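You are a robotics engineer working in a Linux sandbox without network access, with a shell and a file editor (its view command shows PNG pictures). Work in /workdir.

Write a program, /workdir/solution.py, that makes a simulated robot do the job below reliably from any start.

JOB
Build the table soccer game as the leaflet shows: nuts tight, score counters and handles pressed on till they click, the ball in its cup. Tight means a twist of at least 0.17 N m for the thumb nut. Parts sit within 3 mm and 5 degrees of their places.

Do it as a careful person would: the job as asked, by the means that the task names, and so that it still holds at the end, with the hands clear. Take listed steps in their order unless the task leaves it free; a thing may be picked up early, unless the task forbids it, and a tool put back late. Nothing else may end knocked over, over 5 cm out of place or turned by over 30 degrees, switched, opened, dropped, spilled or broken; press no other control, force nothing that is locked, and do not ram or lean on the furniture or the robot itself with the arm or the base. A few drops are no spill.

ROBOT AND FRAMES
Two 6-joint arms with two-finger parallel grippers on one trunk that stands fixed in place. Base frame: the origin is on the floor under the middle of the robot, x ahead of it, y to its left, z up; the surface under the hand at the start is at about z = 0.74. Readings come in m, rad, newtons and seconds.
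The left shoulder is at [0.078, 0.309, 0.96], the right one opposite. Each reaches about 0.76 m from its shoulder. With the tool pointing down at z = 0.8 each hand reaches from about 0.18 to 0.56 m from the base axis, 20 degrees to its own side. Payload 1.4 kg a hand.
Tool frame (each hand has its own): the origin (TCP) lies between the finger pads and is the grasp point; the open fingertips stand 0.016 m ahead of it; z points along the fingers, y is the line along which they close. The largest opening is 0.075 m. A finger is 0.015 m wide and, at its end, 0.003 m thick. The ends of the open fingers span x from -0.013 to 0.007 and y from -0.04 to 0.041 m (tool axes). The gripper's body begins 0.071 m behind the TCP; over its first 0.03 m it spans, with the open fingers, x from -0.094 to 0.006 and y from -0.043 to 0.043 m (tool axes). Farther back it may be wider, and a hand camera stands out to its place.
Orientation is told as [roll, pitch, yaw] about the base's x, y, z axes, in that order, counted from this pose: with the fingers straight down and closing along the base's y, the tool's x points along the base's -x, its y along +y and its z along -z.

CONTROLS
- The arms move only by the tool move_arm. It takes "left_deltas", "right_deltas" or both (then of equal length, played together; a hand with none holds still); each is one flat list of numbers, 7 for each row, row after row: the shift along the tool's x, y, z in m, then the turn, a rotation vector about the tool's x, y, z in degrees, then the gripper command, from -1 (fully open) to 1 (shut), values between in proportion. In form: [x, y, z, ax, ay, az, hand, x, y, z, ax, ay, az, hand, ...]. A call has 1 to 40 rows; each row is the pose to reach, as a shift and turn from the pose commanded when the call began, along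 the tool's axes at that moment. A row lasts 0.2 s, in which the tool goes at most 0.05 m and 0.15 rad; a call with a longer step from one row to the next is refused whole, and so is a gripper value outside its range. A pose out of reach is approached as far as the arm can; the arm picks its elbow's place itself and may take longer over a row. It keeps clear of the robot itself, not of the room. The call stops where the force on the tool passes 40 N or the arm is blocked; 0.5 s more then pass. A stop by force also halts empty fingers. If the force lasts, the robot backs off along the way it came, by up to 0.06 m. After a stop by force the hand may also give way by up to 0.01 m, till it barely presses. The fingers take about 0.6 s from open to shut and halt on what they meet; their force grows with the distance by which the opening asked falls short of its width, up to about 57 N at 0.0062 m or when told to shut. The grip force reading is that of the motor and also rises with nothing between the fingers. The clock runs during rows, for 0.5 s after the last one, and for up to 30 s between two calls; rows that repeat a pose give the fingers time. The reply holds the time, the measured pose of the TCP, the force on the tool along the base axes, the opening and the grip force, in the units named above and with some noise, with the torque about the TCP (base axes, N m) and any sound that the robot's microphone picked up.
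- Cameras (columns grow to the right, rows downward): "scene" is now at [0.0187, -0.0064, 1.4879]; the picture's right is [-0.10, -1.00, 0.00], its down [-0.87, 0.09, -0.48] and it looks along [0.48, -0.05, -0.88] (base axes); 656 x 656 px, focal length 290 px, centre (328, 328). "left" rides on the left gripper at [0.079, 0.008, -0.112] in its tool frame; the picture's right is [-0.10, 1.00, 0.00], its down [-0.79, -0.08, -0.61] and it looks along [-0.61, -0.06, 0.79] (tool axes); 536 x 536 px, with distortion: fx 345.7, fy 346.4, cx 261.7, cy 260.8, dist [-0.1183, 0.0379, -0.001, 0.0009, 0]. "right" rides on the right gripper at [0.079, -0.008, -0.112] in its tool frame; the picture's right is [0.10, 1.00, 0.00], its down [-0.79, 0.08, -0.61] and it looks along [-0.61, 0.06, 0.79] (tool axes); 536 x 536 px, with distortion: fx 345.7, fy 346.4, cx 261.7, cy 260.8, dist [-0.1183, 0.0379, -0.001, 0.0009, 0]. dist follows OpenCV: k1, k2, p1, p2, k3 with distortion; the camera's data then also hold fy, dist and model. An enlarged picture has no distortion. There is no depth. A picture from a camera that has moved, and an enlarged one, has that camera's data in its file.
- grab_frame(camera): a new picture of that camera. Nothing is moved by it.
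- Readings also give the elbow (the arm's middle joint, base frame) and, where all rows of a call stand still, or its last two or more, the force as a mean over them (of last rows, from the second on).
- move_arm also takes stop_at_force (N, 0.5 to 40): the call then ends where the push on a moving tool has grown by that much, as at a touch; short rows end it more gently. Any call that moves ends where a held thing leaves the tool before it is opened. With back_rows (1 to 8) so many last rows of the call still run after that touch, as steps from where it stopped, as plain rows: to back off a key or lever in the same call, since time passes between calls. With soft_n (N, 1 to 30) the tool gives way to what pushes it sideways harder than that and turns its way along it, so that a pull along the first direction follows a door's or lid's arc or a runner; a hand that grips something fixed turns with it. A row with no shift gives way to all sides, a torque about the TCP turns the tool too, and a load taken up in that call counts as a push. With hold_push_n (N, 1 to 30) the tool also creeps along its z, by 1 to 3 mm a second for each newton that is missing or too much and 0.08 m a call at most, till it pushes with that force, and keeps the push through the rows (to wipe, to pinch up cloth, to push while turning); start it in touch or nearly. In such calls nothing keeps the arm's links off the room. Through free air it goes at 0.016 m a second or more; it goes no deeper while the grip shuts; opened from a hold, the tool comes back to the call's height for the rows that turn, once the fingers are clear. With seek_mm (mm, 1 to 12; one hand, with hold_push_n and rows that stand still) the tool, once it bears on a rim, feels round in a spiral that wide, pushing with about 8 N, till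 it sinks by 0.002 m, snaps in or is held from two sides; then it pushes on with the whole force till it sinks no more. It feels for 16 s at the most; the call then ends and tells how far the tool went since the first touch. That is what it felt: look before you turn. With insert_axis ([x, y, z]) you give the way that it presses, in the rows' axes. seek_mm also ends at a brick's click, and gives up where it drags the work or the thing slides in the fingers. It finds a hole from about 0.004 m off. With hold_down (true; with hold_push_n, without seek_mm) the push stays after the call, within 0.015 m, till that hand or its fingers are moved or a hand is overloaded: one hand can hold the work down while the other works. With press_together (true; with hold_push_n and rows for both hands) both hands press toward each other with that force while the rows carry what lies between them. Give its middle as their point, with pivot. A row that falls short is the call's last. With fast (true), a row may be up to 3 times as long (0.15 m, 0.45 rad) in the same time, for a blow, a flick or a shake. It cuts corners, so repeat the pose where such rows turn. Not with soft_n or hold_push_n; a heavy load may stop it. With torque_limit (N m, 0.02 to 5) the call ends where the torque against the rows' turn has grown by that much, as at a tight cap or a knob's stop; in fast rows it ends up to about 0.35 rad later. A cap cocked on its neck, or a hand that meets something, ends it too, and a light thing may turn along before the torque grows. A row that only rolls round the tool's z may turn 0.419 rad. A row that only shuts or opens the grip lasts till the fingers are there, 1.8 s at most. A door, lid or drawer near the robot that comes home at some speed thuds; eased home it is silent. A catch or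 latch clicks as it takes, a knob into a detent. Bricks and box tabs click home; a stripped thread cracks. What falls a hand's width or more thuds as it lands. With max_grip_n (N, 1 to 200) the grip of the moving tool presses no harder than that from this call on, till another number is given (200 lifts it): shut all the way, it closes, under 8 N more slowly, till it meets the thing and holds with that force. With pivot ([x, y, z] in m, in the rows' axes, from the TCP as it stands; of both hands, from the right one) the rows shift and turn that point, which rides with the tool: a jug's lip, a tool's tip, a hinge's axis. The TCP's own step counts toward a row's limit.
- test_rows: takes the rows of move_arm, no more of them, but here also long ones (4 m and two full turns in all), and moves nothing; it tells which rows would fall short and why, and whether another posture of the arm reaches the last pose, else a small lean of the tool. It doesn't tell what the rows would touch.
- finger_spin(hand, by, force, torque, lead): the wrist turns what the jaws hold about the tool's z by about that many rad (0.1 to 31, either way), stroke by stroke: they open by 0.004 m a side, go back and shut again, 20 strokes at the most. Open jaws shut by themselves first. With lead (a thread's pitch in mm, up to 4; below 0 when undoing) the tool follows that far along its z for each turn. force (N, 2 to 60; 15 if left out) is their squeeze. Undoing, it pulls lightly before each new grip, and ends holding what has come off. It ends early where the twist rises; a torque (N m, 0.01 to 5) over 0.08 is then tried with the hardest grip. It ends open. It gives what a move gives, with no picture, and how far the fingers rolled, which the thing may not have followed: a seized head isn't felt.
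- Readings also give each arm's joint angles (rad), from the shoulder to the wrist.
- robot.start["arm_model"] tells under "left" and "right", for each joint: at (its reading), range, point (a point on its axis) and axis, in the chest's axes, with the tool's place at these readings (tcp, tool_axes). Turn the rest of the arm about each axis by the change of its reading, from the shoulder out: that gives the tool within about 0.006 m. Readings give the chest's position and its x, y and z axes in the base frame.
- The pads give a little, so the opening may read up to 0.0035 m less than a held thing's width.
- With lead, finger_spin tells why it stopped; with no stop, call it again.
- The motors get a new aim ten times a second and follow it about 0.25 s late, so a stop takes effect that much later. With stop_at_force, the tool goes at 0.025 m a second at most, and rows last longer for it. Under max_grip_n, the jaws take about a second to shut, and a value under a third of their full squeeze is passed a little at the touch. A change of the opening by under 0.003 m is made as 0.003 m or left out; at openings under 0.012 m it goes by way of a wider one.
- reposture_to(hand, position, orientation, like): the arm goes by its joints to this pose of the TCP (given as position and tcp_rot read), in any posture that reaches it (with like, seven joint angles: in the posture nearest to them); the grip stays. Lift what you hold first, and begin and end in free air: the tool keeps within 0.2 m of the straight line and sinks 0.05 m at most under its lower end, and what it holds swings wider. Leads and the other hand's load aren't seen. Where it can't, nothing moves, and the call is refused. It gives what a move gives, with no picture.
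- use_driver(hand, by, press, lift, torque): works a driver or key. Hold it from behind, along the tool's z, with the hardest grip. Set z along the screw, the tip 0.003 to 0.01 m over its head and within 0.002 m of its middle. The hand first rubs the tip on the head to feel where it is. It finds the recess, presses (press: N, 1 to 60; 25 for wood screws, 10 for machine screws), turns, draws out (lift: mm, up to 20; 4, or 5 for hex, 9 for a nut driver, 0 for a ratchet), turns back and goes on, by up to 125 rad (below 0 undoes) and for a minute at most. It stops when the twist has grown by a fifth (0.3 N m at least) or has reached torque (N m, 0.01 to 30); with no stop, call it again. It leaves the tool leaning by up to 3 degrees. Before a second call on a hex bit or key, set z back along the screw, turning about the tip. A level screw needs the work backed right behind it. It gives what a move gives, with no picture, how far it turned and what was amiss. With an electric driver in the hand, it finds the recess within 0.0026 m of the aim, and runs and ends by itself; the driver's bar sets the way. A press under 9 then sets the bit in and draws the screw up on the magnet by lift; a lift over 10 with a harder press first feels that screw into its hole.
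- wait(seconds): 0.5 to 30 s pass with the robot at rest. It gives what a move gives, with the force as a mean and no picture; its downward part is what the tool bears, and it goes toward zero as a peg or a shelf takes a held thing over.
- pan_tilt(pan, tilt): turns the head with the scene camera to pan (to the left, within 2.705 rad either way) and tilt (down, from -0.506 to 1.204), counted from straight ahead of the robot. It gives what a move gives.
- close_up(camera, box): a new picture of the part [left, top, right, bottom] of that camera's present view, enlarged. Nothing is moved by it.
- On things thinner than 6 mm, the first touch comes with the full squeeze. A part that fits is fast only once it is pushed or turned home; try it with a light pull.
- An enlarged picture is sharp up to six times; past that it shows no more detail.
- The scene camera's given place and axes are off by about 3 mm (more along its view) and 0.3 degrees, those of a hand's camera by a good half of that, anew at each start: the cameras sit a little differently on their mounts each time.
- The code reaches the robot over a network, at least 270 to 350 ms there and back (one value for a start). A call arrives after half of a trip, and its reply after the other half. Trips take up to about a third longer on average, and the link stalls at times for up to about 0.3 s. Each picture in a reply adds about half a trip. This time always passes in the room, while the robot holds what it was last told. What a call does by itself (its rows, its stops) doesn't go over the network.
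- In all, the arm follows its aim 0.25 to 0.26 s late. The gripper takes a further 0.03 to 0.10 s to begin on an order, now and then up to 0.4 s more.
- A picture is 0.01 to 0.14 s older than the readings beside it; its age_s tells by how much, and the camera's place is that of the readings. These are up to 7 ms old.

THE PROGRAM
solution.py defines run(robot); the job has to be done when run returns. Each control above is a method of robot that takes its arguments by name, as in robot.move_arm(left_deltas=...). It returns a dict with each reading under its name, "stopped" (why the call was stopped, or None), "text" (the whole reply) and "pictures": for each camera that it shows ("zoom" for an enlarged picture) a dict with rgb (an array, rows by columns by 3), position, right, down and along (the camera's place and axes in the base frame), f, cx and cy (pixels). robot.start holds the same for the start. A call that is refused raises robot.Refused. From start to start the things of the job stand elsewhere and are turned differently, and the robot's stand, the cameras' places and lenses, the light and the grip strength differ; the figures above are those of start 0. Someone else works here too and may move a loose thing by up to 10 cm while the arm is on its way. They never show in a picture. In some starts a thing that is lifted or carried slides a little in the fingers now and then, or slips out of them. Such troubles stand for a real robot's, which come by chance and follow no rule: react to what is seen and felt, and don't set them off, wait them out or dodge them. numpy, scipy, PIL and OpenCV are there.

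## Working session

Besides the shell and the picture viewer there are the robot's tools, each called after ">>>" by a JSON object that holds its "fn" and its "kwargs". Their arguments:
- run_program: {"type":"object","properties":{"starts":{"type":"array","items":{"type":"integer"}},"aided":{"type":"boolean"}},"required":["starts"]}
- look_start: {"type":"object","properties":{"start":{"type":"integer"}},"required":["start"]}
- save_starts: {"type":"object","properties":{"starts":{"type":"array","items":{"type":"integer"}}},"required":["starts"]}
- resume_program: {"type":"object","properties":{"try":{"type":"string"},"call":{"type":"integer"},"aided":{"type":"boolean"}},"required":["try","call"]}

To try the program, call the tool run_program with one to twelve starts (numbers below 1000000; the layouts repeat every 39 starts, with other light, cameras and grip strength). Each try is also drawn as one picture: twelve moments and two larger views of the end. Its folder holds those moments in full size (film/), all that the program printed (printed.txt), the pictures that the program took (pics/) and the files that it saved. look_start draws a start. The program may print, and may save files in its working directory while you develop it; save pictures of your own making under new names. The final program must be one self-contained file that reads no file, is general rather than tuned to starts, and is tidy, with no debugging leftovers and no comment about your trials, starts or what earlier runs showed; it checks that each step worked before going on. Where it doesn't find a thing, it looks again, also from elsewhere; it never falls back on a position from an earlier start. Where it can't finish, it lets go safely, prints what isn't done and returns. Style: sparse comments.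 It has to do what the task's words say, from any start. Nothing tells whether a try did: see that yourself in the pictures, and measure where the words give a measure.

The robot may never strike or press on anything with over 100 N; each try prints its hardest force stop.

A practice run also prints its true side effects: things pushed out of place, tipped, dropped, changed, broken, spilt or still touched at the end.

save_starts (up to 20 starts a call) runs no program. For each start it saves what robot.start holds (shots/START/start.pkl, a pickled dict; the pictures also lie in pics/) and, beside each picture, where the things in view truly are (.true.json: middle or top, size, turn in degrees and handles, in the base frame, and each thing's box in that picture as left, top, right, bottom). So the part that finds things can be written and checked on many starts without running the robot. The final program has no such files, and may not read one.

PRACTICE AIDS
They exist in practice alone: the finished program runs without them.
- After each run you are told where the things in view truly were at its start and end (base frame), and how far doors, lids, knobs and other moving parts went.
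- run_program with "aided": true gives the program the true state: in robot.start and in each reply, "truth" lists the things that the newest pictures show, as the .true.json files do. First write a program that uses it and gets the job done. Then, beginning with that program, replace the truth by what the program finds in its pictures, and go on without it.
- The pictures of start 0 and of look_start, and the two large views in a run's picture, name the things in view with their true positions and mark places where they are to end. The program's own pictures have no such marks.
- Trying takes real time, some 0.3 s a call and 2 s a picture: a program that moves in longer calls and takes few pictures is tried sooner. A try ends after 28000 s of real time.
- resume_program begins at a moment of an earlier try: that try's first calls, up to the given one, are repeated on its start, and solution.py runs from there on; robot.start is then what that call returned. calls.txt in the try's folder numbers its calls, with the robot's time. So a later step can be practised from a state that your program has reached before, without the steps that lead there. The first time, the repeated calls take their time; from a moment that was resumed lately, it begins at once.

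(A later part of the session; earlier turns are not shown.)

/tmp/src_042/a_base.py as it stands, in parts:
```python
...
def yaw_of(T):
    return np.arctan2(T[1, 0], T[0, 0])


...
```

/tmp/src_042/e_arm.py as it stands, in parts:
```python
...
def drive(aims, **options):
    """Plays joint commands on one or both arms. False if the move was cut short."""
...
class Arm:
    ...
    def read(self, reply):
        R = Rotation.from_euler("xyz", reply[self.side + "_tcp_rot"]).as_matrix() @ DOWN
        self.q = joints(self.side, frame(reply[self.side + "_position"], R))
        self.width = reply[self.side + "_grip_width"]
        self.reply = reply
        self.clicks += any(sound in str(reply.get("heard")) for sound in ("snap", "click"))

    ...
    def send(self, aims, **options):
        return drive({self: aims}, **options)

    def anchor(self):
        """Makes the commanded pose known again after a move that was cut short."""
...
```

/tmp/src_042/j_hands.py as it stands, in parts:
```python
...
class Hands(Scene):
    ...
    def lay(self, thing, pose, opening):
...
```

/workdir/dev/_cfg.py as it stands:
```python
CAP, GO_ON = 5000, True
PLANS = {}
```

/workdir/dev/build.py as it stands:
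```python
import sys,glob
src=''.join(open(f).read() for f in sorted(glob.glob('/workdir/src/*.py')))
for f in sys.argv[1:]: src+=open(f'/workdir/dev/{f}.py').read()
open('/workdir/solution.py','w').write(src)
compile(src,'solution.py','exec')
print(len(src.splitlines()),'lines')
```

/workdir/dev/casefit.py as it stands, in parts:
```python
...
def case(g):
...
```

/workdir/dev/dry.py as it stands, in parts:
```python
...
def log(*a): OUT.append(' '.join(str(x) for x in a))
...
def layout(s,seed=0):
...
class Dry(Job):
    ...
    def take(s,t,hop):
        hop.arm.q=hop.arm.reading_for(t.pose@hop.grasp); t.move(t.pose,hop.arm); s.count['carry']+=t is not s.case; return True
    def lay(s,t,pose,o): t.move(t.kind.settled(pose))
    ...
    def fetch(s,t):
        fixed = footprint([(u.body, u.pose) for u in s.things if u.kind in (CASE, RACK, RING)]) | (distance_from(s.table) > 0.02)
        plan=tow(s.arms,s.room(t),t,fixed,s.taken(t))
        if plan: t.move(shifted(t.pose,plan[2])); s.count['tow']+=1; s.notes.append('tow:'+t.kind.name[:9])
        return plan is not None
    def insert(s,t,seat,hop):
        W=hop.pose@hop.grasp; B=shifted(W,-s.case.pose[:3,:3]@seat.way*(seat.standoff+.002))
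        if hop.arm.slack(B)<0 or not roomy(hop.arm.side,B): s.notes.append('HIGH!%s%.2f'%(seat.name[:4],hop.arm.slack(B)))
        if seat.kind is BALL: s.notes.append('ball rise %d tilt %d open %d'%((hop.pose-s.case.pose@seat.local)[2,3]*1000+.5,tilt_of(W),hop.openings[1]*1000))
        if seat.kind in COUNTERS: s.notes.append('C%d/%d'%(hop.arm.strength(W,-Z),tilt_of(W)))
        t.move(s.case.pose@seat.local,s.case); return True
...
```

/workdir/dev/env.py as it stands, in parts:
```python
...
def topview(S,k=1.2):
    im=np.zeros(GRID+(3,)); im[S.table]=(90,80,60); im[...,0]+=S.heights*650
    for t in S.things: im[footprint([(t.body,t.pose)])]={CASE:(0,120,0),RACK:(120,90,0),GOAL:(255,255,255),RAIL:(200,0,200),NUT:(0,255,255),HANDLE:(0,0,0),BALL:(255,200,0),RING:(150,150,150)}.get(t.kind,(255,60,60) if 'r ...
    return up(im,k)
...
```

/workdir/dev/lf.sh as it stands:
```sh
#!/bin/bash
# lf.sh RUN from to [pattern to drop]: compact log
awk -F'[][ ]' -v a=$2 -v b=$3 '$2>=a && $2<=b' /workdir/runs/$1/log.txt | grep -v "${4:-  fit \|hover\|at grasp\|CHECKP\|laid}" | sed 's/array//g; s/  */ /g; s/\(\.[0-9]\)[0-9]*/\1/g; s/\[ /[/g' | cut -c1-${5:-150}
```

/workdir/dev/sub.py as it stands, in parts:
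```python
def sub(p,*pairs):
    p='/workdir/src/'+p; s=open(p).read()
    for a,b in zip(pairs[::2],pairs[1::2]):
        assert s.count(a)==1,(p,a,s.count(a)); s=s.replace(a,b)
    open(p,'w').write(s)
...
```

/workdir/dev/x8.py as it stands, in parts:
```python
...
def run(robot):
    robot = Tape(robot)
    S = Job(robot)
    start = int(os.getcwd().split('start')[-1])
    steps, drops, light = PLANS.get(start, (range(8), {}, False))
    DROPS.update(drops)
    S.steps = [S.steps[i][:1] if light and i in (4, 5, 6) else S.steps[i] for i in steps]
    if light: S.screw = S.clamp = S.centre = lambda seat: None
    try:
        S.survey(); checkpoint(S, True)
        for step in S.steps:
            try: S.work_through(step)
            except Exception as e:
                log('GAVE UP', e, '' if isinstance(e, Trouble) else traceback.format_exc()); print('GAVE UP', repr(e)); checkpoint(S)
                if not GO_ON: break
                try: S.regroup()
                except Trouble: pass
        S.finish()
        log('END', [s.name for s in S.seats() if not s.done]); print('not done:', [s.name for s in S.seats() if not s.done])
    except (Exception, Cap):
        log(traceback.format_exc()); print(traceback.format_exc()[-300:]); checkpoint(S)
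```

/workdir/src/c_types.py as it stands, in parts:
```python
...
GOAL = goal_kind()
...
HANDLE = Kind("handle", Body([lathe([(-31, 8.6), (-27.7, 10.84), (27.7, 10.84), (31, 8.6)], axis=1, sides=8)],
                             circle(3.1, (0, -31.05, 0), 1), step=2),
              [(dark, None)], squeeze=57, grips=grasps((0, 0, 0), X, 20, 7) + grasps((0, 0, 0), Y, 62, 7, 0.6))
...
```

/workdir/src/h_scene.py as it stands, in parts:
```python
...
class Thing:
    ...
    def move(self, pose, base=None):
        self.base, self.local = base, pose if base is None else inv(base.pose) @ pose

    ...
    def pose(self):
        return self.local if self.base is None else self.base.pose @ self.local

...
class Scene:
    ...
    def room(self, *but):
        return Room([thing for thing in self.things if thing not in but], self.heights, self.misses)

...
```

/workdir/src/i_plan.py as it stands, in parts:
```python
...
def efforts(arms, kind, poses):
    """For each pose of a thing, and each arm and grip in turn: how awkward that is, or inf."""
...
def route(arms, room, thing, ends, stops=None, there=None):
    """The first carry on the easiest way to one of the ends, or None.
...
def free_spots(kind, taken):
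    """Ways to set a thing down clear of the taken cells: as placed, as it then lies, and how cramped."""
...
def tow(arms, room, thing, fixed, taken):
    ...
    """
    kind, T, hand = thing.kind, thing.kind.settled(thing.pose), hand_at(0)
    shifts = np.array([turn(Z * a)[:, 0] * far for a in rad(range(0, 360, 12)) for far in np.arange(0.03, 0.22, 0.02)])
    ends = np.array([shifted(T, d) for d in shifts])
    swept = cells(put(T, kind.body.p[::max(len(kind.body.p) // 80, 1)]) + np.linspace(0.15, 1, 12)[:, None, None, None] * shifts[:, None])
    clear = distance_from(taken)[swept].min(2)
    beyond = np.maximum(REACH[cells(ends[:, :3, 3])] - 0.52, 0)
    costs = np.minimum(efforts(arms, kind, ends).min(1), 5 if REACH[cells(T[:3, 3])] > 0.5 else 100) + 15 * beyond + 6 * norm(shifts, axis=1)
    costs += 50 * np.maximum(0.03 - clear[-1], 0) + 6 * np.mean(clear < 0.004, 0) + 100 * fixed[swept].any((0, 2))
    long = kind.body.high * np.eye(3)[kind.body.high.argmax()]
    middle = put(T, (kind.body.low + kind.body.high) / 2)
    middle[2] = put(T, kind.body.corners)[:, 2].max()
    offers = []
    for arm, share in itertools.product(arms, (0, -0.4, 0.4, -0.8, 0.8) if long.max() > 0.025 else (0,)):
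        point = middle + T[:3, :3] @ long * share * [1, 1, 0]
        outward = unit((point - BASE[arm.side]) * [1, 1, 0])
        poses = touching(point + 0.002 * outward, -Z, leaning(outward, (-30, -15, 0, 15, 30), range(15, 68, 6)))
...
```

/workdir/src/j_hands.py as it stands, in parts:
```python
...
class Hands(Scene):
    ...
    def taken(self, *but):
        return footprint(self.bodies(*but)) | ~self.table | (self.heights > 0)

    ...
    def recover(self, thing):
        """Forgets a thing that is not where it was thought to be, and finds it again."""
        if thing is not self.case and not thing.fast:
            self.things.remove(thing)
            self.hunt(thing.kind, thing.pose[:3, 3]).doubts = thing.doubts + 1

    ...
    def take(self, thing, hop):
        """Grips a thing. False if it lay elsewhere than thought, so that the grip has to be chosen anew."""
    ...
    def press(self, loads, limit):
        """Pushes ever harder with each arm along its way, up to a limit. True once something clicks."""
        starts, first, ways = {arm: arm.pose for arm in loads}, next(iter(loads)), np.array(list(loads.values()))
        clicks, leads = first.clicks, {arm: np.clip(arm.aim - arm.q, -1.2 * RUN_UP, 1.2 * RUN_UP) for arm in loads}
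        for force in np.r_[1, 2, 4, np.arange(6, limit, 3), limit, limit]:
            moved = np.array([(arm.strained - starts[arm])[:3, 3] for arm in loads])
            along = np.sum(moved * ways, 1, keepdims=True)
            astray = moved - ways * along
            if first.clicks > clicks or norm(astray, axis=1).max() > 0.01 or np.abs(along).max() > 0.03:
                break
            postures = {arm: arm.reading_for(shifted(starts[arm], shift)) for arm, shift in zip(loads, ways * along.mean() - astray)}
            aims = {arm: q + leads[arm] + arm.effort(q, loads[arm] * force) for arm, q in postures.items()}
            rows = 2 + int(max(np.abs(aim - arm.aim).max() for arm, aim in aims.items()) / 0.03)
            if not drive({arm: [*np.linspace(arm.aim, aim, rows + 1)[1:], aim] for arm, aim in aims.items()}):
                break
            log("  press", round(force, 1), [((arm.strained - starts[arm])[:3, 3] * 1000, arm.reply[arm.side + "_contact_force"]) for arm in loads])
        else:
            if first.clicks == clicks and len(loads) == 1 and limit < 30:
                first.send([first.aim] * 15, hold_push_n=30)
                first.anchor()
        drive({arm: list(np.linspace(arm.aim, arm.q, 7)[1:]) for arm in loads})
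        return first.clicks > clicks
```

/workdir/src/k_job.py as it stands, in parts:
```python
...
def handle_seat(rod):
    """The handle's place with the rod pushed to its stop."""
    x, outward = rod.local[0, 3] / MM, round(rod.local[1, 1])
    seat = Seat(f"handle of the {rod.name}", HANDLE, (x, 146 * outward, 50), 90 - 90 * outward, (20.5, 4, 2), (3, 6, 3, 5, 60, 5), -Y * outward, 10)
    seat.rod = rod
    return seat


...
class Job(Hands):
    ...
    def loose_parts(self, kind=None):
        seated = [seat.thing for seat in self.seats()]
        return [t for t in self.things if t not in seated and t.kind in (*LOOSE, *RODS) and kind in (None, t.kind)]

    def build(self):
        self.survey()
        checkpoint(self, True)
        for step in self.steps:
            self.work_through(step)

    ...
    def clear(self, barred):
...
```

View /tmp/dry22_0.png

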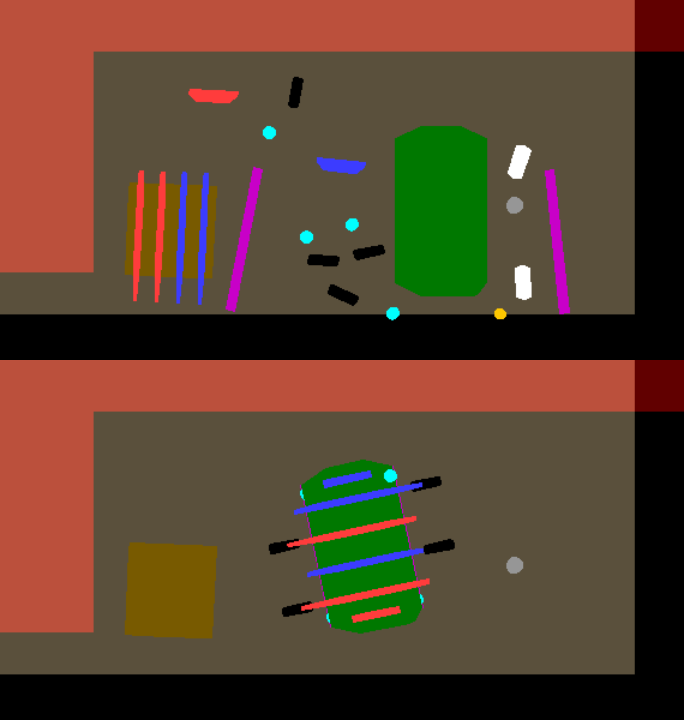

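```bash
cd /workdir/dev; grep "^22" /tmp/d1.txt | sed 's/tow:handle //g' | cut -c1-400; cat > /tmp/v6.py <<'E'
import sys; sys.path.insert(0,'/workdir/dev')
from dry import *
S=layout(22); env.print=lambda *a: None
f=S.fetch; k=[0]
def fetch(t):
    p=t.pose.copy(); r=f(t)
    if t.kind is HANDLE:
        print('tow',(p[:2,3]*1000).round(),'->',(t.pose[:2,3]*1000).round(),round(np.degrees(yaw_of(p))),efforts(S.arms,HANDLE,t.pose[None]).min(), S.case.pose[:2,3]); k[0]+=1
        if k[0]==2: cv2.imwrite('/tmp/m.png',topview(S)[...,::-1])
        if k[0]>4: raise SystemExit
    return r
S.fetch=fetch; S.build()
E
OMP_NUM_THREADS=1 python3 /tmp/v6.py
```

```text
22 ok e193 122s {'carry': 31, 'haul': 6, 'tow': 31} HAUL(369,-190,20) N234 N234 N234 HAUL(439,-50,0) tow:thumb nut N240 C34/0 HAUL(374,-190,0) C26/0 HAUL(449,-50,0) H33/37 H40/40 H40/40 HAUL(424,-130,-3) H26/28 HAUL(459,-30,11) ball rise 0 tilt 7 open 38 blue score counter: the way for the case could not be cleared
tow [234.   9.] -> [243.  38.] -24 0.0056283725 [ 0.44 -0.05]
tow [243.  38.] -> [268.  55.] -24 0.01570671 [ 0.44 -0.05]
tow [268.  55.] -> [247.  33.] -24 0.005225706 [ 0.44 -0.05]
tow [247.  33.] -> [244.   3.] -24 0.0020759483 [ 0.44 -0.05]
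tow [244.   3.] -> [247.  33.] -24 0.005225706 [ 0.44 -0.05]
```

```bash
cd /workdir/dev; python3 - <<'E'
from sub import *
sub('i_plan.py','50 * np.maximum(0.03 - clear[-1], 0)','50 * np.maximum(0.03 * min(1 + thing.doubts, 3) - clear[-1], 0)')
sub('j_hands.py','''            if first.clicks == clicks and len(loads) == 1 and limit < 30:
                first.send([first.aim] * 15, hold_push_n=30)
                first.anchor()
''','''            if first.clicks == clicks and limit < 30:
                drive({arm: [arm.aim] * 15 for arm in loads}, hold_push_n=30, press_together=len(loads) > 1)
                log("  held", [((arm.strained - starts[arm])[:3, 3] * 1000, arm.reply[arm.side + "_contact_force"]) for arm in loads], first.reply["text"][:300])
                for arm in loads:
                    arm.anchor()
''')
s=open('dry.py').read()
s=s.replace("s.count['tow']+=1;","t.doubts+=1; s.count['tow']+=1;").replace("t.move(t.pose,hop.arm); s.count","t.move(t.pose,hop.arm); t.doubts=0; s.count")
open('dry.py','w').write(s)
s=open('x8.py').read()
s=s.replace("    if light: S.screw = S.clamp = S.centre = lambda seat: None\n","""    if light == 'weak':
        S.steps[-1] = [handle_seat(r) for r in S.steps[0]]
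        S.press = lambda loads, limit: Job.press(S, loads, 10)
    elif light: S.screw = S.clamp = S.centre = lambda seat: None
""")
open('x8.py','w').write(s)
open('_cfg.py','w').write("CAP, GO_ON = 1500, True\nPLANS = {4: ([0], {}, False), 3: ([0], {}, False), 7: ([1, 3, 6], {}, 'weak'), 9: ([0], {'goal': ['table', 'table']}, False)}\n")
E
export OMP_NUM_THREADS=1; python3 dry.py 22 | cut -c1-400; cd ..; python3 dev/build.py rec ck _cfg x8
```

```text
22 ok e193 60s {'carry': 31, 'haul': 4, 'tow': 5} HAUL(369,-190,20) N234 N234 N234 HAUL(439,-50,0) tow:thumb nut N240 C34/0 tow:handle tow:handle tow:handle tow:handle HAUL(364,-60,0) C21/0 H40/40 H40/40 H36/37 H33/40 HAUL(459,-30,11) ball rise 0 tilt 7 open 38
2579 lines
```

```bash
cd /workdir/dev; python3 - <<'E'
s=open('x8.py').read()
s=s.replace("    elif light: S.screw","    elif light is True: S.screw")
s=s.replace("        for step in S.steps:\n            try: S.work","""        if light == 'tip':
            for k, g in enumerate(S.loose_parts(GOAL)):
                placed, _, costs = free_spots(GOAL, S.taken(g)); sel = placed[:, 2, 0] * (1 - 2 * k) > 0.5
                for _ in range(3):
                    hop = route(S.arms, S.room(g), g, (placed[sel], costs[sel]))
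                    if hop and g in S.things and S.take(g, hop):
                        S.lay(g, hop.pose, hop.openings[1]); log('TIPPED', g.pose[:3] @ np.diag([1, 1, 1, 1000])); S.recover(g); log('NOW', S.things[-1].pose[:3] @ np.diag([1, 1, 1, 1000])); break
        for step in S.steps:
            try: S.work""")
open('x8.py','w').write(s)
open('_cfg.py','w').write("CAP, GO_ON = 1300, True\nPLANS = {4: ([0], {}, False), 3: ([0], {}, False), 7: ([1, 3, 6], {}, 'weak'), 9: ([0], {'goal': ['table', 'table']}, False), 11: ([0], {}, 'tip')}\n")
E
cd ..; python3 dev/build.py rec ck _cfg x8
```

```text
2586 lines
```

>>> {"fn": "run_program", "kwargs": {"starts": [3,4,7,9,11]}}

```text
start 3: the program ran to its end; ended at 498 s after 226 calls; force stops 0; side effects: none; picture: runs/043_start3/film.png
truly, at the start (base frame, m): soccer game case middle [0.517, -0.105, 0.781], turned -91.0 degrees; red defense rod middle [0.488, 0.501, 0.776], turned -95.0 degrees; blue attack rod middle [0.492, 0.411, 0.776], turned -101.0 degrees; red attack rod middle [0.486, 0.546, 0.776], turned -101.0 degrees; blue defense rod middle [0.49, 0.456, 0.776], turned -95.0 degrees; goal middle [0.56, -0.438, 0.76], turned -9.0 degrees; side rail middle [0.537, 0.335, 0.746], turned 86.0 degrees; goal middle [0.73, -0.227, 0.76], turned 98.0 degrees; side rail middle [0.504, -0.369, 0.746], turned -91.0 degrees; small ball middle [0.643, -0.251, 0.751], turned -67.0 degrees; rod handle middle [0.387, 0.149, 0.75], turned 156.0 degrees; thumb nut middle [0.674, 0.025, 0.746], turned 85.0 degrees; rod handle middle [0.45, 0.138, 0.75], turned -8.0 degrees; thumb nut middle [0.383, 0.031, 0.746], turned -43.0 degrees; rod handle middle [0.454, 0.043, 0.75], turned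 -158.0 degrees; thumb nut middle [0.554, 0.224, 0.746], turned 75.0 degrees
truly, at the end (base frame, m): soccer game case middle [0.464, -0.062, 0.781], turned -122.0 degrees; red defense rod middle [0.488, 0.501, 0.776], turned -95.0 degrees; blue attack rod middle [0.492, 0.411, 0.776], turned -101.0 degrees; red attack rod middle [0.486, 0.546, 0.776], turned -101.0 degrees; blue defense rod middle [0.49, 0.456, 0.776], turned -95.0 degrees; goal middle [0.334, 0.02, 0.774], turned 58.0 degrees; side rail middle [0.537, 0.335, 0.746], turned 86.0 degrees; goal middle [0.596, -0.144, 0.774], turned -121.0 degrees; side rail middle [0.504, -0.369, 0.746], turned -91.0 degrees; small ball middle [0.643, -0.251, 0.751], turned -67.0 degrees; rod handle middle [0.355, 0.19, 0.75], turned -14.0 degrees; thumb nut middle [0.674, 0.025, 0.746], turned 85.0 degrees; rod handle middle [0.45, 0.138, 0.75], turned -8.0 degrees; thumb nut middle [0.354, -0.279, 0.746], turned -178.0 degrees; rod handle middle [0.389, -0.426, 0.75], turned 91.0 degrees; thumb nut middle [0.554, 0.224, 0.746], turned 75.0 degrees
not done: []

start 4: the program ran to its end; ended at 365 s after 160 calls; force stops 0; side effects: none; picture: runs/043_start4/film.png
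truly, at the start (base frame, m): soccer game case middle [0.428, -0.153, 0.781], turned -87.0 degrees; red defense rod middle [0.375, 0.437, 0.776], turned -95.0 degrees; blue attack rod middle [0.391, 0.348, 0.776], turned -99.0 degrees; red attack rod middle [0.368, 0.481, 0.776], turned -99.0 degrees; blue defense rod middle [0.383, 0.392, 0.776], turned -95.0 degrees; goal middle [0.6, -0.361, 0.76], turned 101.0 degrees; side rail middle [0.38, 0.276, 0.746], turned -94.0 degrees; goal middle [0.323, -0.348, 0.76], turned 72.0 degrees; side rail middle [0.402, -0.437, 0.746], turned -92.0 degrees; small ball middle [0.396, -0.316, 0.751], turned 168.0 degrees; rod handle middle [0.281, 0.093, 0.75], turned -157.0 degrees; thumb nut middle [0.443, 0.174, 0.746], turned -167.0 degrees; rod handle middle [0.354, 0.085, 0.75], turned 10.0 degrees; thumb nut middle [0.336, -0.001, 0.746], turned 105.0 degrees; rod handle middle [0.51, 0.118, 0.75], turned 169.0 degrees; thumb nut middle [0.645, -0.115, 0.746], turned 108.0 degrees
truly, at the end (base frame, m): soccer game case middle [0.349, -0.164, 0.781], turned -88.0 degrees; red defense rod middle [0.375, 0.437, 0.776], turned -95.0 degrees; blue attack rod middle [0.391, 0.348, 0.776], turned -99.0 degrees; red attack rod middle [0.368, 0.481, 0.776], turned -99.0 degrees; blue defense rod middle [0.383, 0.392, 0.776], turned -95.0 degrees; goal middle [0.504, -0.156, 0.774], turned -86.0 degrees; side rail middle [0.38, 0.276, 0.746], turned -94.0 degrees; goal middle [0.196, -0.171, 0.774], turned 92.0 degrees; side rail middle [0.402, -0.437, 0.746], turned -92.0 degrees; small ball middle [0.396, -0.316, 0.751], turned 168.0 degrees; rod handle middle [0.281, 0.093, 0.75], turned -157.0 degrees; thumb nut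 middle [0.443, 0.174, 0.746], turned -167.0 degrees; rod handle middle [0.354, 0.085, 0.75], turned 10.0 degrees; thumb nut middle [0.336, -0.001, 0.746], turned 105.0 degrees; rod handle middle [0.51, 0.118, 0.75], turned 169.0 degrees; thumb nut middle [0.645, -0.115, 0.746], turned 108.0 degrees
not done: []

start 7: the program ran to its end; ended at 1219 s after 549 calls; force stops 0; side effects: none; picture: runs/043_start7/film.png
truly, at the start (base frame, m): soccer game case middle [0.459, -0.145, 0.781], turned -90.0 degrees; red defense rod middle [0.472, 0.425, 0.776], turned -80.0 degrees; blue attack rod middle [0.462, 0.335, 0.776], turned -90.0 degrees; red attack rod middle [0.477, 0.469, 0.776], turned -90.0 degrees; blue defense rod middle [0.467, 0.38, 0.776], turned -80.0 degrees; goal middle [0.253, -0.307, 0.76], turned 158.0 degrees; side rail middle [0.452, 0.253, 0.746], turned -89.0 degrees; goal middle [0.372, -0.302, 0.76], turned 111.0 degrees; side rail middle [0.433, -0.394, 0.746], turned -81.0 degrees; small ball middle [0.547, -0.324, 0.751], turned 35.0 degrees; rod handle middle [0.275, 0.052, 0.75], turned 179.0 degrees; thumb nut middle [0.464, 0.054, 0.746], turned -15.0 degrees; rod handle middle [0.341, 0.022, 0.75], turned -8.0 degrees; thumb nut middle [0.265, 0.265, 0.746], turned -89.0 degrees; rod handle middle [0.415, 0.109, 0.75], turned -165.0 degrees; thumb nut middle [0.234, -0.146, 0.746], turned -71.0 degrees
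truly, at the end (base frame, m): soccer game case middle [0.446, -0.087, 0.781], turned -91.0 degrees; red defense rod middle [0.347, -0.073, 0.785], turned -1.0 degrees; blue attack rod middle [0.462, 0.336, 0.776], turned -97.0 degrees; red attack rod middle [0.481, -0.073, 0.785], turned -1.0 degrees; blue defense rod middle [0.467, 0.38, 0.776], turned 83.0 degrees; goal middle [0.253, -0.307, 0.76], turned 158.0 degrees; side rail middle [0.449, 0.002, 0.804], turned -91.0 degrees; goal middle [0.284, -0.489, 0.76], turned 177.0 degrees; side rail middle [0.445, -0.175, 0.804], turned -91.0 degrees; small ball middle [0.547, -0.324, 0.751], turned 35.0 degrees; rod handle middle [0.484, 0.066, 0.794], turned -1.0 degrees; thumb nut middle [0.256, 0.096, 0.746], turned -151.0 degrees; rod handle middle [0.287, -0.379, 0.75], turned -61.0 degrees; thumb nut middle [0.265, 0.265, 0.746], turned -89.0 degrees; rod handle middle [0.35, 0.066, 0.794], turned 177.0 degrees; thumb nut middle [0.234, -0.146, 0.746], turned -71.0 degrees
not done: []

start 9: the program ran to its end; ended at 528 s after 243 calls; force stops 0; side effects: none; picture: runs/043_start9/film.png
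truly, at the start (base frame, m): soccer game case middle [0.472, -0.129, 0.781], turned -89.0 degrees; red defense rod middle [0.432, 0.439, 0.776], turned -89.0 degrees; blue attack rod middle [0.415, 0.351, 0.776], turned -98.0 degrees; red attack rod middle [0.44, 0.483, 0.776], turned -98.0 degrees; blue defense rod middle [0.424, 0.395, 0.776], turned -89.0 degrees; goal middle [0.381, -0.337, 0.76], turned -31.0 degrees; side rail middle [0.408, 0.255, 0.746], turned -91.0 degrees; goal middle [0.596, -0.315, 0.76], turned -140.0 degrees; side rail middle [0.445, -0.47, 0.746], turned -77.0 degrees; small ball middle [0.247, -0.19, 0.751], turned 150.0 degrees; rod handle middle [0.258, 0.018, 0.75], turned 148.0 degrees; thumb nut middle [0.279, 0.164, 0.746], turned 78.0 degrees; rod handle middle [0.355, 0.098, 0.75], turned -12.0 degrees; thumb nut middle [0.265, -0.061, 0.746], turned 94.0 degrees; rod handle middle [0.415, 0.116, 0.75], turned 168.0 degrees; thumb nut middle [0.579, 0.176, 0.746], turned -109.0 degrees
truly, at the end (base frame, m): soccer game case middle [0.443, -0.146, 0.781], turned -114.0 degrees; red defense rod middle [0.432, 0.439, 0.776], turned -89.0 degrees; blue attack rod middle [0.415, 0.351, 0.776], turned -98.0 degrees; red attack rod middle [0.44, 0.483, 0.776], turned -98.0 degrees; blue defense rod middle [0.424, 0.395, 0.776], turned -89.0 degrees; goal middle [0.304, -0.084, 0.774], turned 65.0 degrees; side rail middle [0.408, 0.255, 0.746], turned -91.0 degrees; goal middle [0.585, -0.208, 0.774], turned -114.0 degrees; side rail middle [0.445, -0.47, 0.746], turned -77.0 degrees; small ball middle [0.247, -0.19, 0.751], turned 150.0 degrees; rod handle middle [0.258, 0.018, 0.75], turned 148.0 degrees; thumb nut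 middle [0.279, 0.164, 0.746], turned 78.0 degrees; rod handle middle [0.355, 0.098, 0.75], turned -12.0 degrees; thumb nut middle [0.264, -0.297, 0.746], turned -73.0 degrees; rod handle middle [0.415, 0.116, 0.75], turned 168.0 degrees; thumb nut middle [0.579, 0.176, 0.746], turned -109.0 degrees
goal: test drop
goal: test drop
not done: []

start 11: the program ran to its end; ended at 454 s after 215 calls; force stops 0; side effects: none; picture: runs/043_start11/film.png
truly, at the start (base frame, m): soccer game case middle [0.459, -0.145, 0.781], turned -90.0 degrees; red defense rod middle [0.44, 0.455, 0.776], turned -77.0 degrees; blue attack rod middle [0.435, 0.365, 0.776], turned -87.0 degrees; red attack rod middle [0.442, 0.5, 0.776], turned -87.0 degrees; blue defense rod middle [0.437, 0.41, 0.776], turned -77.0 degrees; goal middle [0.4, -0.47, 0.76], turned 106.0 degrees; side rail middle [0.409, 0.283, 0.746], turned -84.0 degrees; goal middle [0.366, -0.291, 0.76], turned 30.0 degrees; side rail middle [0.466, -0.378, 0.746], turned -92.0 degrees; small ball middle [0.541, -0.469, 0.751], turned -32.0 degrees; rod handle middle [0.251, -0.019, 0.75], turned 165.0 degrees; thumb nut middle [0.25, -0.167, 0.746], turned 58.0 degrees; rod handle middle [0.284, 0.094, 0.75], turned 15.0 degrees; thumb nut middle [0.521, 0.041, 0.746], turned -78.0 degrees; rod handle middle [0.35, 0.069, 0.75], turned -158.0 degrees; thumb nut middle [0.311, 0.206, 0.746], turned 154.0 degrees
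truly, at the end (base frame, m): soccer game case middle [0.457, -0.146, 0.781], turned -118.0 degrees; red defense rod middle [0.44, 0.455, 0.776], turned -77.0 degrees; blue attack rod middle [0.435, 0.365, 0.776], turned -87.0 degrees; red attack rod middle [0.442, 0.5, 0.776], turned -87.0 degrees; blue defense rod middle [0.437, 0.41, 0.776], turned -77.0 degrees; goal middle [0.32, -0.076, 0.774], turned 62.0 degrees; side rail middle [0.409, 0.283, 0.746], turned -84.0 degrees; goal middle [0.594, -0.218, 0.774], turned -118.0 degrees; side rail middle [0.466, -0.378, 0.746], turned -92.0 degrees; small ball middle [0.541, -0.469, 0.751], turned -32.0 degrees; rod handle middle [0.251, -0.019, 0.75], turned 165.0 degrees; thumb nut middle [0.25, -0.167, 0.746], turned 58.0 degrees; thumb nut middle [0.521, 0.041, 0.746], turned -78.0 degrees; rod handle middle [0.35, 0.069, 0.75], turned -158.0 degrees; thumb nut middle [0.311, 0.206, 0.746], turned 154.0 degrees; rod handle middle [0.453, 0.089, 0.75], turned -7.0 degrees
goal: it did not go in
not done: []
```

```bash
cd /workdir/dev; P="hover\|at grasp\|CHECKP\|  fit \|offer\|peck\|  poke"; echo "--11"; ./lf.sh 043_start11 36 220 "$P" 125 | grep -v "^\[[0-9]* [0-9]*s\] found [rbths]" | head -50; echo "--7";  grep -h "held\|snap\|TROUB\|REFUS\|STOPPED" ../runs/043_start7/log.txt | cut -c1-420 | head -20
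```

```text
--11
[59 135s] found goal [405.7 -465.9] 17 0.3
[59 135s] found goal [370.9 -286.2] -59 0.3
[59 135s] route goal 1 hops 2.0 right 4 checks [307.8 -140.9] tilts 0.0 0.0
[59 135s] route goal 1 hops 3.5 right 12 checks [307.8 -140.9] tilts 0.0 0.0
[62 147s] face goal -1.0 False
[62 147s] route goal 1 hops 2.4 right 4 checks [307.8 -140.9] tilts 7.0 7.0
[62 147s] route goal 1 hops 3.5 right 12 checks [307.8 -140.9] tilts 0.0 0.0
[71 170s] width 29.7 30.0 [1.4 -1.2 3.4 0.1 0.2 -0.3]
[83 191s] slide 36.2 [0.4 0.1 36.2 0.0 -0.1 0.0]
[86 195s] slide 6.8 [3.3 -0.7 6.8 0.0 -0.6 -0.2]
[89 198s] slide 6.6 [2.8 -0.7 6.5 0.0 -1.4 0. ]
[92 204s] slide 6.3 [2.1 -0.7 6.3 0.0 -2.2 -0.0]
[95 209s] slide 7.2 [0.3 -1.8 7.2 -2.0 -1.7 -0.5]
[98 214s] slide 6.3 [-0. -0.6 6.2 1.5 -1.3 -0.5]
[101 220s] TROUBLE it did not go in
[106 229s] laid [5.2 -2.4 0.1 -0.5 -0.7 -0.1]
[111 237s] route goal 1 hops 2.0 right 4 checks [307.4 -139.3] tilts 0.0 0.0
[111 237s] route goal 2 hops 4.1 right 24 checks [280. -450.] tilts 7.0 7.0
[113 242s] face goal 1.0 False
[113 242s] route goal 1 hops 2.0 right 4 checks [307.4 -139.3] tilts 0.0 0.0
[113 242s] route goal 2 hops 4.1 right 24 checks [340. -465.] tilts 7.0 7.0
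[121 265s] width 29.5 30.0 [-0.5 0.8 0.1 -0.5 0.0 -0.2]
[130 280s] slide 36.0 [1.8 -0.2 35.9 0.0 -0.5 0.3]
[133 284s] slide 7.1 [2.3 0.1 7.0 -0.2 -1.0 -0.0]
[136 288s] slide -0.4 [0.1 -0.2 -0.4 -0.1 -0.5 0.0]
[141 293s] seated goal [0.1 0.1 0.1 0.1 0.3 0.0] 0.8
[141 293s] DONE goal
[141 293s] stand goal 0.6 [465. -140.] -27 [2528.3 0.2]
[141 293s] route case 1 hops 2.0 right 4 checks [465. -140.] tilts 0.0 0.0
[150 322s] width 11.9 15.0 [0.0 0.5 0.4 0.0 0.1 -0.0]
[168 349s] case off [-5.2 -3.5 0. 0. 0. 0. ]
[168 349s] route goal 1 hops 6.2 right 4 checks [596.2 -210.7] tilts 35.0 35.0
[170 353s] face goal -1.0 False
[170 353s] route goal 2 hops 8.2 right 16 checks [325. -465.] tilts 0.0 0.0
[178 375s] width 29.5 30.0 [0.9 -0.2 -0.6 -0.0 0.4 -0.0]
[182 388s] laid [-1.6 -1.0 -0.2 0.0 0.3 -0.0]
[185 392s] route goal 1 hops 6.2 right 8 checks [596.2 -210.7] tilts 35.0 35.0
[193 416s] width 29.5 30.0 [1.1 0.2 0.5 -0.1 0.0 -0.3 ]
[202 432s] slide 38.7 [-0.8 0.4 38.7 -0.3 0.1 0.5]
[203 437s] slide -0.0 [0.4 -1.1 -0.0 -0.1 0.0 -0.1]
[208 441s] seated goal [-0.4 0.4 0.2 0.0 -0.2 -0.1] 0.8
[208 441s] DONE goal
[215 454s] END []
--7
[401 913s] heard snap
[401 913s]   held [(array([22.86,  8.55,  3.23]), [-0.2, -27.4, 3.8]), (array([  7.39, -13.24,   2.3 ]), [-4.1, 26.0, 2.0])] time: 913.3
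[482 1087s] heard snap
[482 1087s]   held [(array([13.97,  9.56, -5.48]), [-0.7, -29.6, 5.1]), (array([ -0.73, -13.71,   1.42]), [-4.8, 29.1, 2.5])] time: 1087.3
```

```bash
cd /workdir/dev; for s in 3 4 9; do echo "--$s"; grep -h "route goal\|width [0-9.]* [36]0\|tow\|stand\|case off\|TROUB\|DONE\|face\|TEST\|found goal" ../runs/043_start$s/log.txt | sed 's/array//g; s/  */ /g; s/\(\.[0-9]\)[0-9]*/\1/g; s/\[ /[/g; s/[0-9]* checks//' | cut -c1-90 | uniq -f2; done
```

```text
--3
[64 134s] found goal [556.3 -451.2] 80 0.3
[64 134s] found goal [736.8 -242.2] 7 0.2
[64 134s] route goal 1 hops 2.9 right  [368.4 -108.0] tilts 15.0 15.0
[67 150s] face goal -1.0 True
[67 150s] route goal 1 hops 2.9 right  [368.4 -108.0] tilts 15.0 15.0
[76 172s] width 29.7 30.0 [-0.8 0.1 0.7 -0.2 -0.1 0.0]
[94 202s] DONE goal
[94 202s] stand goal 3.6 [470. -70.] -33 [2349823.0 0.8]
[173 387s] case off [0.9 -1.7 0. 0. 0. -0.4]
[173 387s] route goal 2 hops 15.0 right  [460. -285.] tilts 45.0 45.0
[175 393s] face goal -1.0 False
[175 393s] route goal 2 hops 14.8 right  [415. -240.] tilts 45.0 45.0
[183 413s] width 59.6 60.0 [3.1 1.3 2.2 -0.0 -0.0 -0.1]
[189 426s] route goal 1 hops 6.2 right  [598.5 -157.0] tilts 35.0 35.0
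[197 448s] width 29.7 30.0 [0.9 -0.2 0.5 -0.0 0.3 -0.2]
[219 484s] DONE goal
--4
[65 150s] found goal [334.7 -347.8] 162 0.1
[65 150s] found goal [610.0 -358.3] 11 0.1
[65 150s] route goal 1 hops 2.0 right  [284.8 -160.3] tilts 0.0 0.0
[65 150s] route goal 2 hops 10.4 right  [550. -330.] tilts 45.0 45.0
[68 166s] face goal 1.0 False
[68 166s] route goal 1 hops 2.0 right  [284.8 -160.3] tilts 0.0 0.0
[68 166s] route goal 2 hops 10.4 right  [550. -330.] tilts 45.0 45.0
[76 186s] width 29.3 30.0 [-0.6 0.5 0.9 -0.0 -0.1 -0.2]
[91 210s] DONE goal
[91 210s] stand goal 0.2 [370. -160.] 3 [253.0 0.0]
[114 261s] case off [-10.8 -2.6 0. 0. 0. -0.5 ]
[114 261s] route goal 2 hops 10.4 right  [325. -330.] tilts 45.0 45.0
[116 265s] face goal -1.0 False
[116 265s] route goal 2 hops 10.4 right  [325. -360.] tilts 45.0 45.0
[124 286s] width 59.7 60.0 [-0.5 -0.2 0.4 0.0 -0. -0.4]
[130 301s] route goal 1 hops 2.1 right  [513.4 -156.5] tilts 0.0 0.0
[138 322s] width 29.3 30.0 [-0.0 1.4 1.7 -0.2 0.2 -0.4]
[153 350s] DONE goal
--9
[66 151s] found goal [375.0 -340.8] 58 0.5
[66 151s] found goal [588.8 -318.5] 129 0.3
[66 151s] route goal 1 hops 2.0 right  [314.3 -133.6] tilts 0.0 0.0
[66 151s] route goal 1 hops 3.2 right  [314.3 -133.6] tilts 15.0 15.0
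[69 167s] face goal -1.0 True
[69 167s] route goal 1 hops 2.0 right  [314.3 -133.6] tilts 0.0 0.0
[69 167s] route goal 1 hops 3.2 right  [314.3 -133.6] tilts 15.0 15.0
[77 188s] width 29.5 30.0 [0.7 -0.3 0.7 0.1 -0.0 -0.2 ]
[78 190s] TEST DROP goal table [366.6 -307.6 870.6]
[79 192s] TROUBLE test drop
[88 203s] found goal [364.8 -311.9 760. ] 59 0.4
[90 209s] route goal 1 hops 3.2 right  [314.9 -133.0] tilts 15.0 15.0
[90 209s] route goal 1 hops 2.0 right  [314.9 -133.0] tilts 0.0 0.0
[92 214s] face goal 1.0 False
[92 214s] route goal 1 hops 3.2 right  [314.9 -133.0] tilts 15.0 15.0
[92 214s] route goal 1 hops 2.0 right  [314.9 -133.0] tilts 0.0 0.0
[101 236s] width 29.5 30.0 [-0.1 -0.3 1.4 -0.1 0.3 -0.1]
[102 239s] TEST DROP goal table [355.5 -279.9 870.8]
[103 240s] TROUBLE test drop
[114 255s] found goal [289.0 -278.4 760. ] 70 0.3
[116 262s] route goal 1 hops 3.2 right  [315.1 -133.2] tilts 15.0 15.0
[116 262s] route goal 1 hops 2.0 right  [315.1 -133.2] tilts 0.0 0.0
[124 277s] found goal [274.3 -329.8 760. ] 70 0.4
[124 277s] route goal 1 hops 3.2 right  [315.1 -133.2] tilts 15.0 15.0
[124 277s] route goal 1 hops 2.0 right  [315.1 -133.2] tilts 0.0 0.0
[126 285s] face goal 1.0 True
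[126 285s] route goal 2 hops 4.8 right  [370. -360.] tilts 15.0 15.0
[126 285s] route goal 1 hops 2.0 right  [315.1 -133.2] tilts 0.0 0.0
[128 291s] face goal 1.0 False
[128 291s] route goal 2 hops 4.8 right  [370. -345.] tilts 15.0 15.0
[128 291s] route goal 1 hops 2.0 right  [315.1 -133.2] tilts 0.0 0.0
[136 312s] width 29.5 30.0 [2.2 0.8 0.5 0.1 0.8 -0.3]
[163 359s] DONE goal
[163 359s] stand goal 1.0 [445. -150.] -24 [4870.9 0.0]
[207 458s] case off [-5.6 -2.4 0. 0. 0. -0.3]
[207 458s] route goal 1 hops 4.5 right  [579.4 -213.5] tilts 25.0 25.0
[218 484s] width 29.5 30.0 [-1.0 1.6 0.4 -0.1 0. -0.0]
[236 514s] DONE goal
```

```bash
cd /workdir; ls; wc -l src/*.py; cat dev/_cfg.py; cat dev/final.py; cat dev/build.py
```

```text
dev
pics
runs
shots
solution.py
src
start0
    71 src/a_base.py
    48 src/a_kin.py
    87 src/b_solid.py
    76 src/c_parts.py
    65 src/c_tints.py
   139 src/c_types.py
   198 src/d_fit.py
   303 src/e_arm.py
    80 src/f_calib.py
    82 src/g_find.py
   303 src/h_scene.py
   198 src/i_plan.py
   357 src/j_hands.py
   429 src/k_job.py
  2436 total
CAP, GO_ON = 1300, True
PLANS = {4: ([0], {}, False), 3: ([0], {}, False), 7: ([1, 3, 6], {}, 'weak'), 9: ([0], {'goal': ['table', 'table']}, False), 11: ([0], {}, 'tip')}
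# final.py: builds solution.py without the dev statements
import ast,glob,sys
src=''.join(open(f).read() for f in sorted(glob.glob('/workdir/src/*.py')))
drop=set()
for n in ast.walk(ast.parse(src)):
    if isinstance(n,ast.Expr) and isinstance(n.value,ast.Call) and getattr(n.value.func,'id','') in ('log','checkpoint'):
        drop|=set(range(n.lineno,n.end_lineno+1))
lines=[l for i,l in enumerate(src.split('\n'),1) if i not in drop and not l.endswith('# dev')]
src='\n'.join(lines)
import re
src=re.sub(r'\n*(\n# -{20,} [^\n]*\n)',r'\n\n\1',src); src=re.sub(r'\n{4,}','\n\n\n',src).rstrip()+'\n'
tree=ast.parse(src)
for f in ast.walk(tree):
    if isinstance(f,ast.FunctionDef):
        st={n.id for n in ast.walk(f) if isinstance(n,ast.Name) and isinstance(n.ctx,ast.Store)}|{a.arg for a in f.args.args}
        ld={n.id for n in ast.walk(f) if isinstance(n,ast.Name) and isinstance(n.ctx,ast.Load)}
        u=st-ld-{'_','self'}
        if u: print('unused in',f.name,u)
names=[n.id for n in ast.walk(tree) if isinstance(n,ast.Name) and isinstance(n.ctx,ast.Load)]+[n.attr for n in ast.walk(tree) if isinstance(n,ast.Attribute)]
for n in ast.walk(tree):
    if isinstance(n,(ast.FunctionDef,ast.ClassDef)) and n.name not in names and not n.name.startswith('__') and n.name!='run': print('never used',n.name)
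for n in tree.body:
    if isinstance(n,ast.Assign):
        for t in ast.walk(n):
            if isinstance(t,ast.Name) and isinstance(t.ctx,ast.Store) and t.id not in names: print('never used',t.id)
open(sys.argv[1] if len(sys.argv)>1 else '/workdir/solution.py','w').write(src)
print(len(src.splitlines()),'lines, longest',max(map(len,src.splitlines())))
import sys,glob
src=''.join(open(f).read() for f in sorted(glob.glob('/workdir/src/*.py')))
for f in sys.argv[1:]: src+=open(f'/workdir/dev/{f}.py').read()
open('/workdir/solution.py','w').write(src)
compile(src,'solution.py','exec')
print(len(src.splitlines()),'lines')
```

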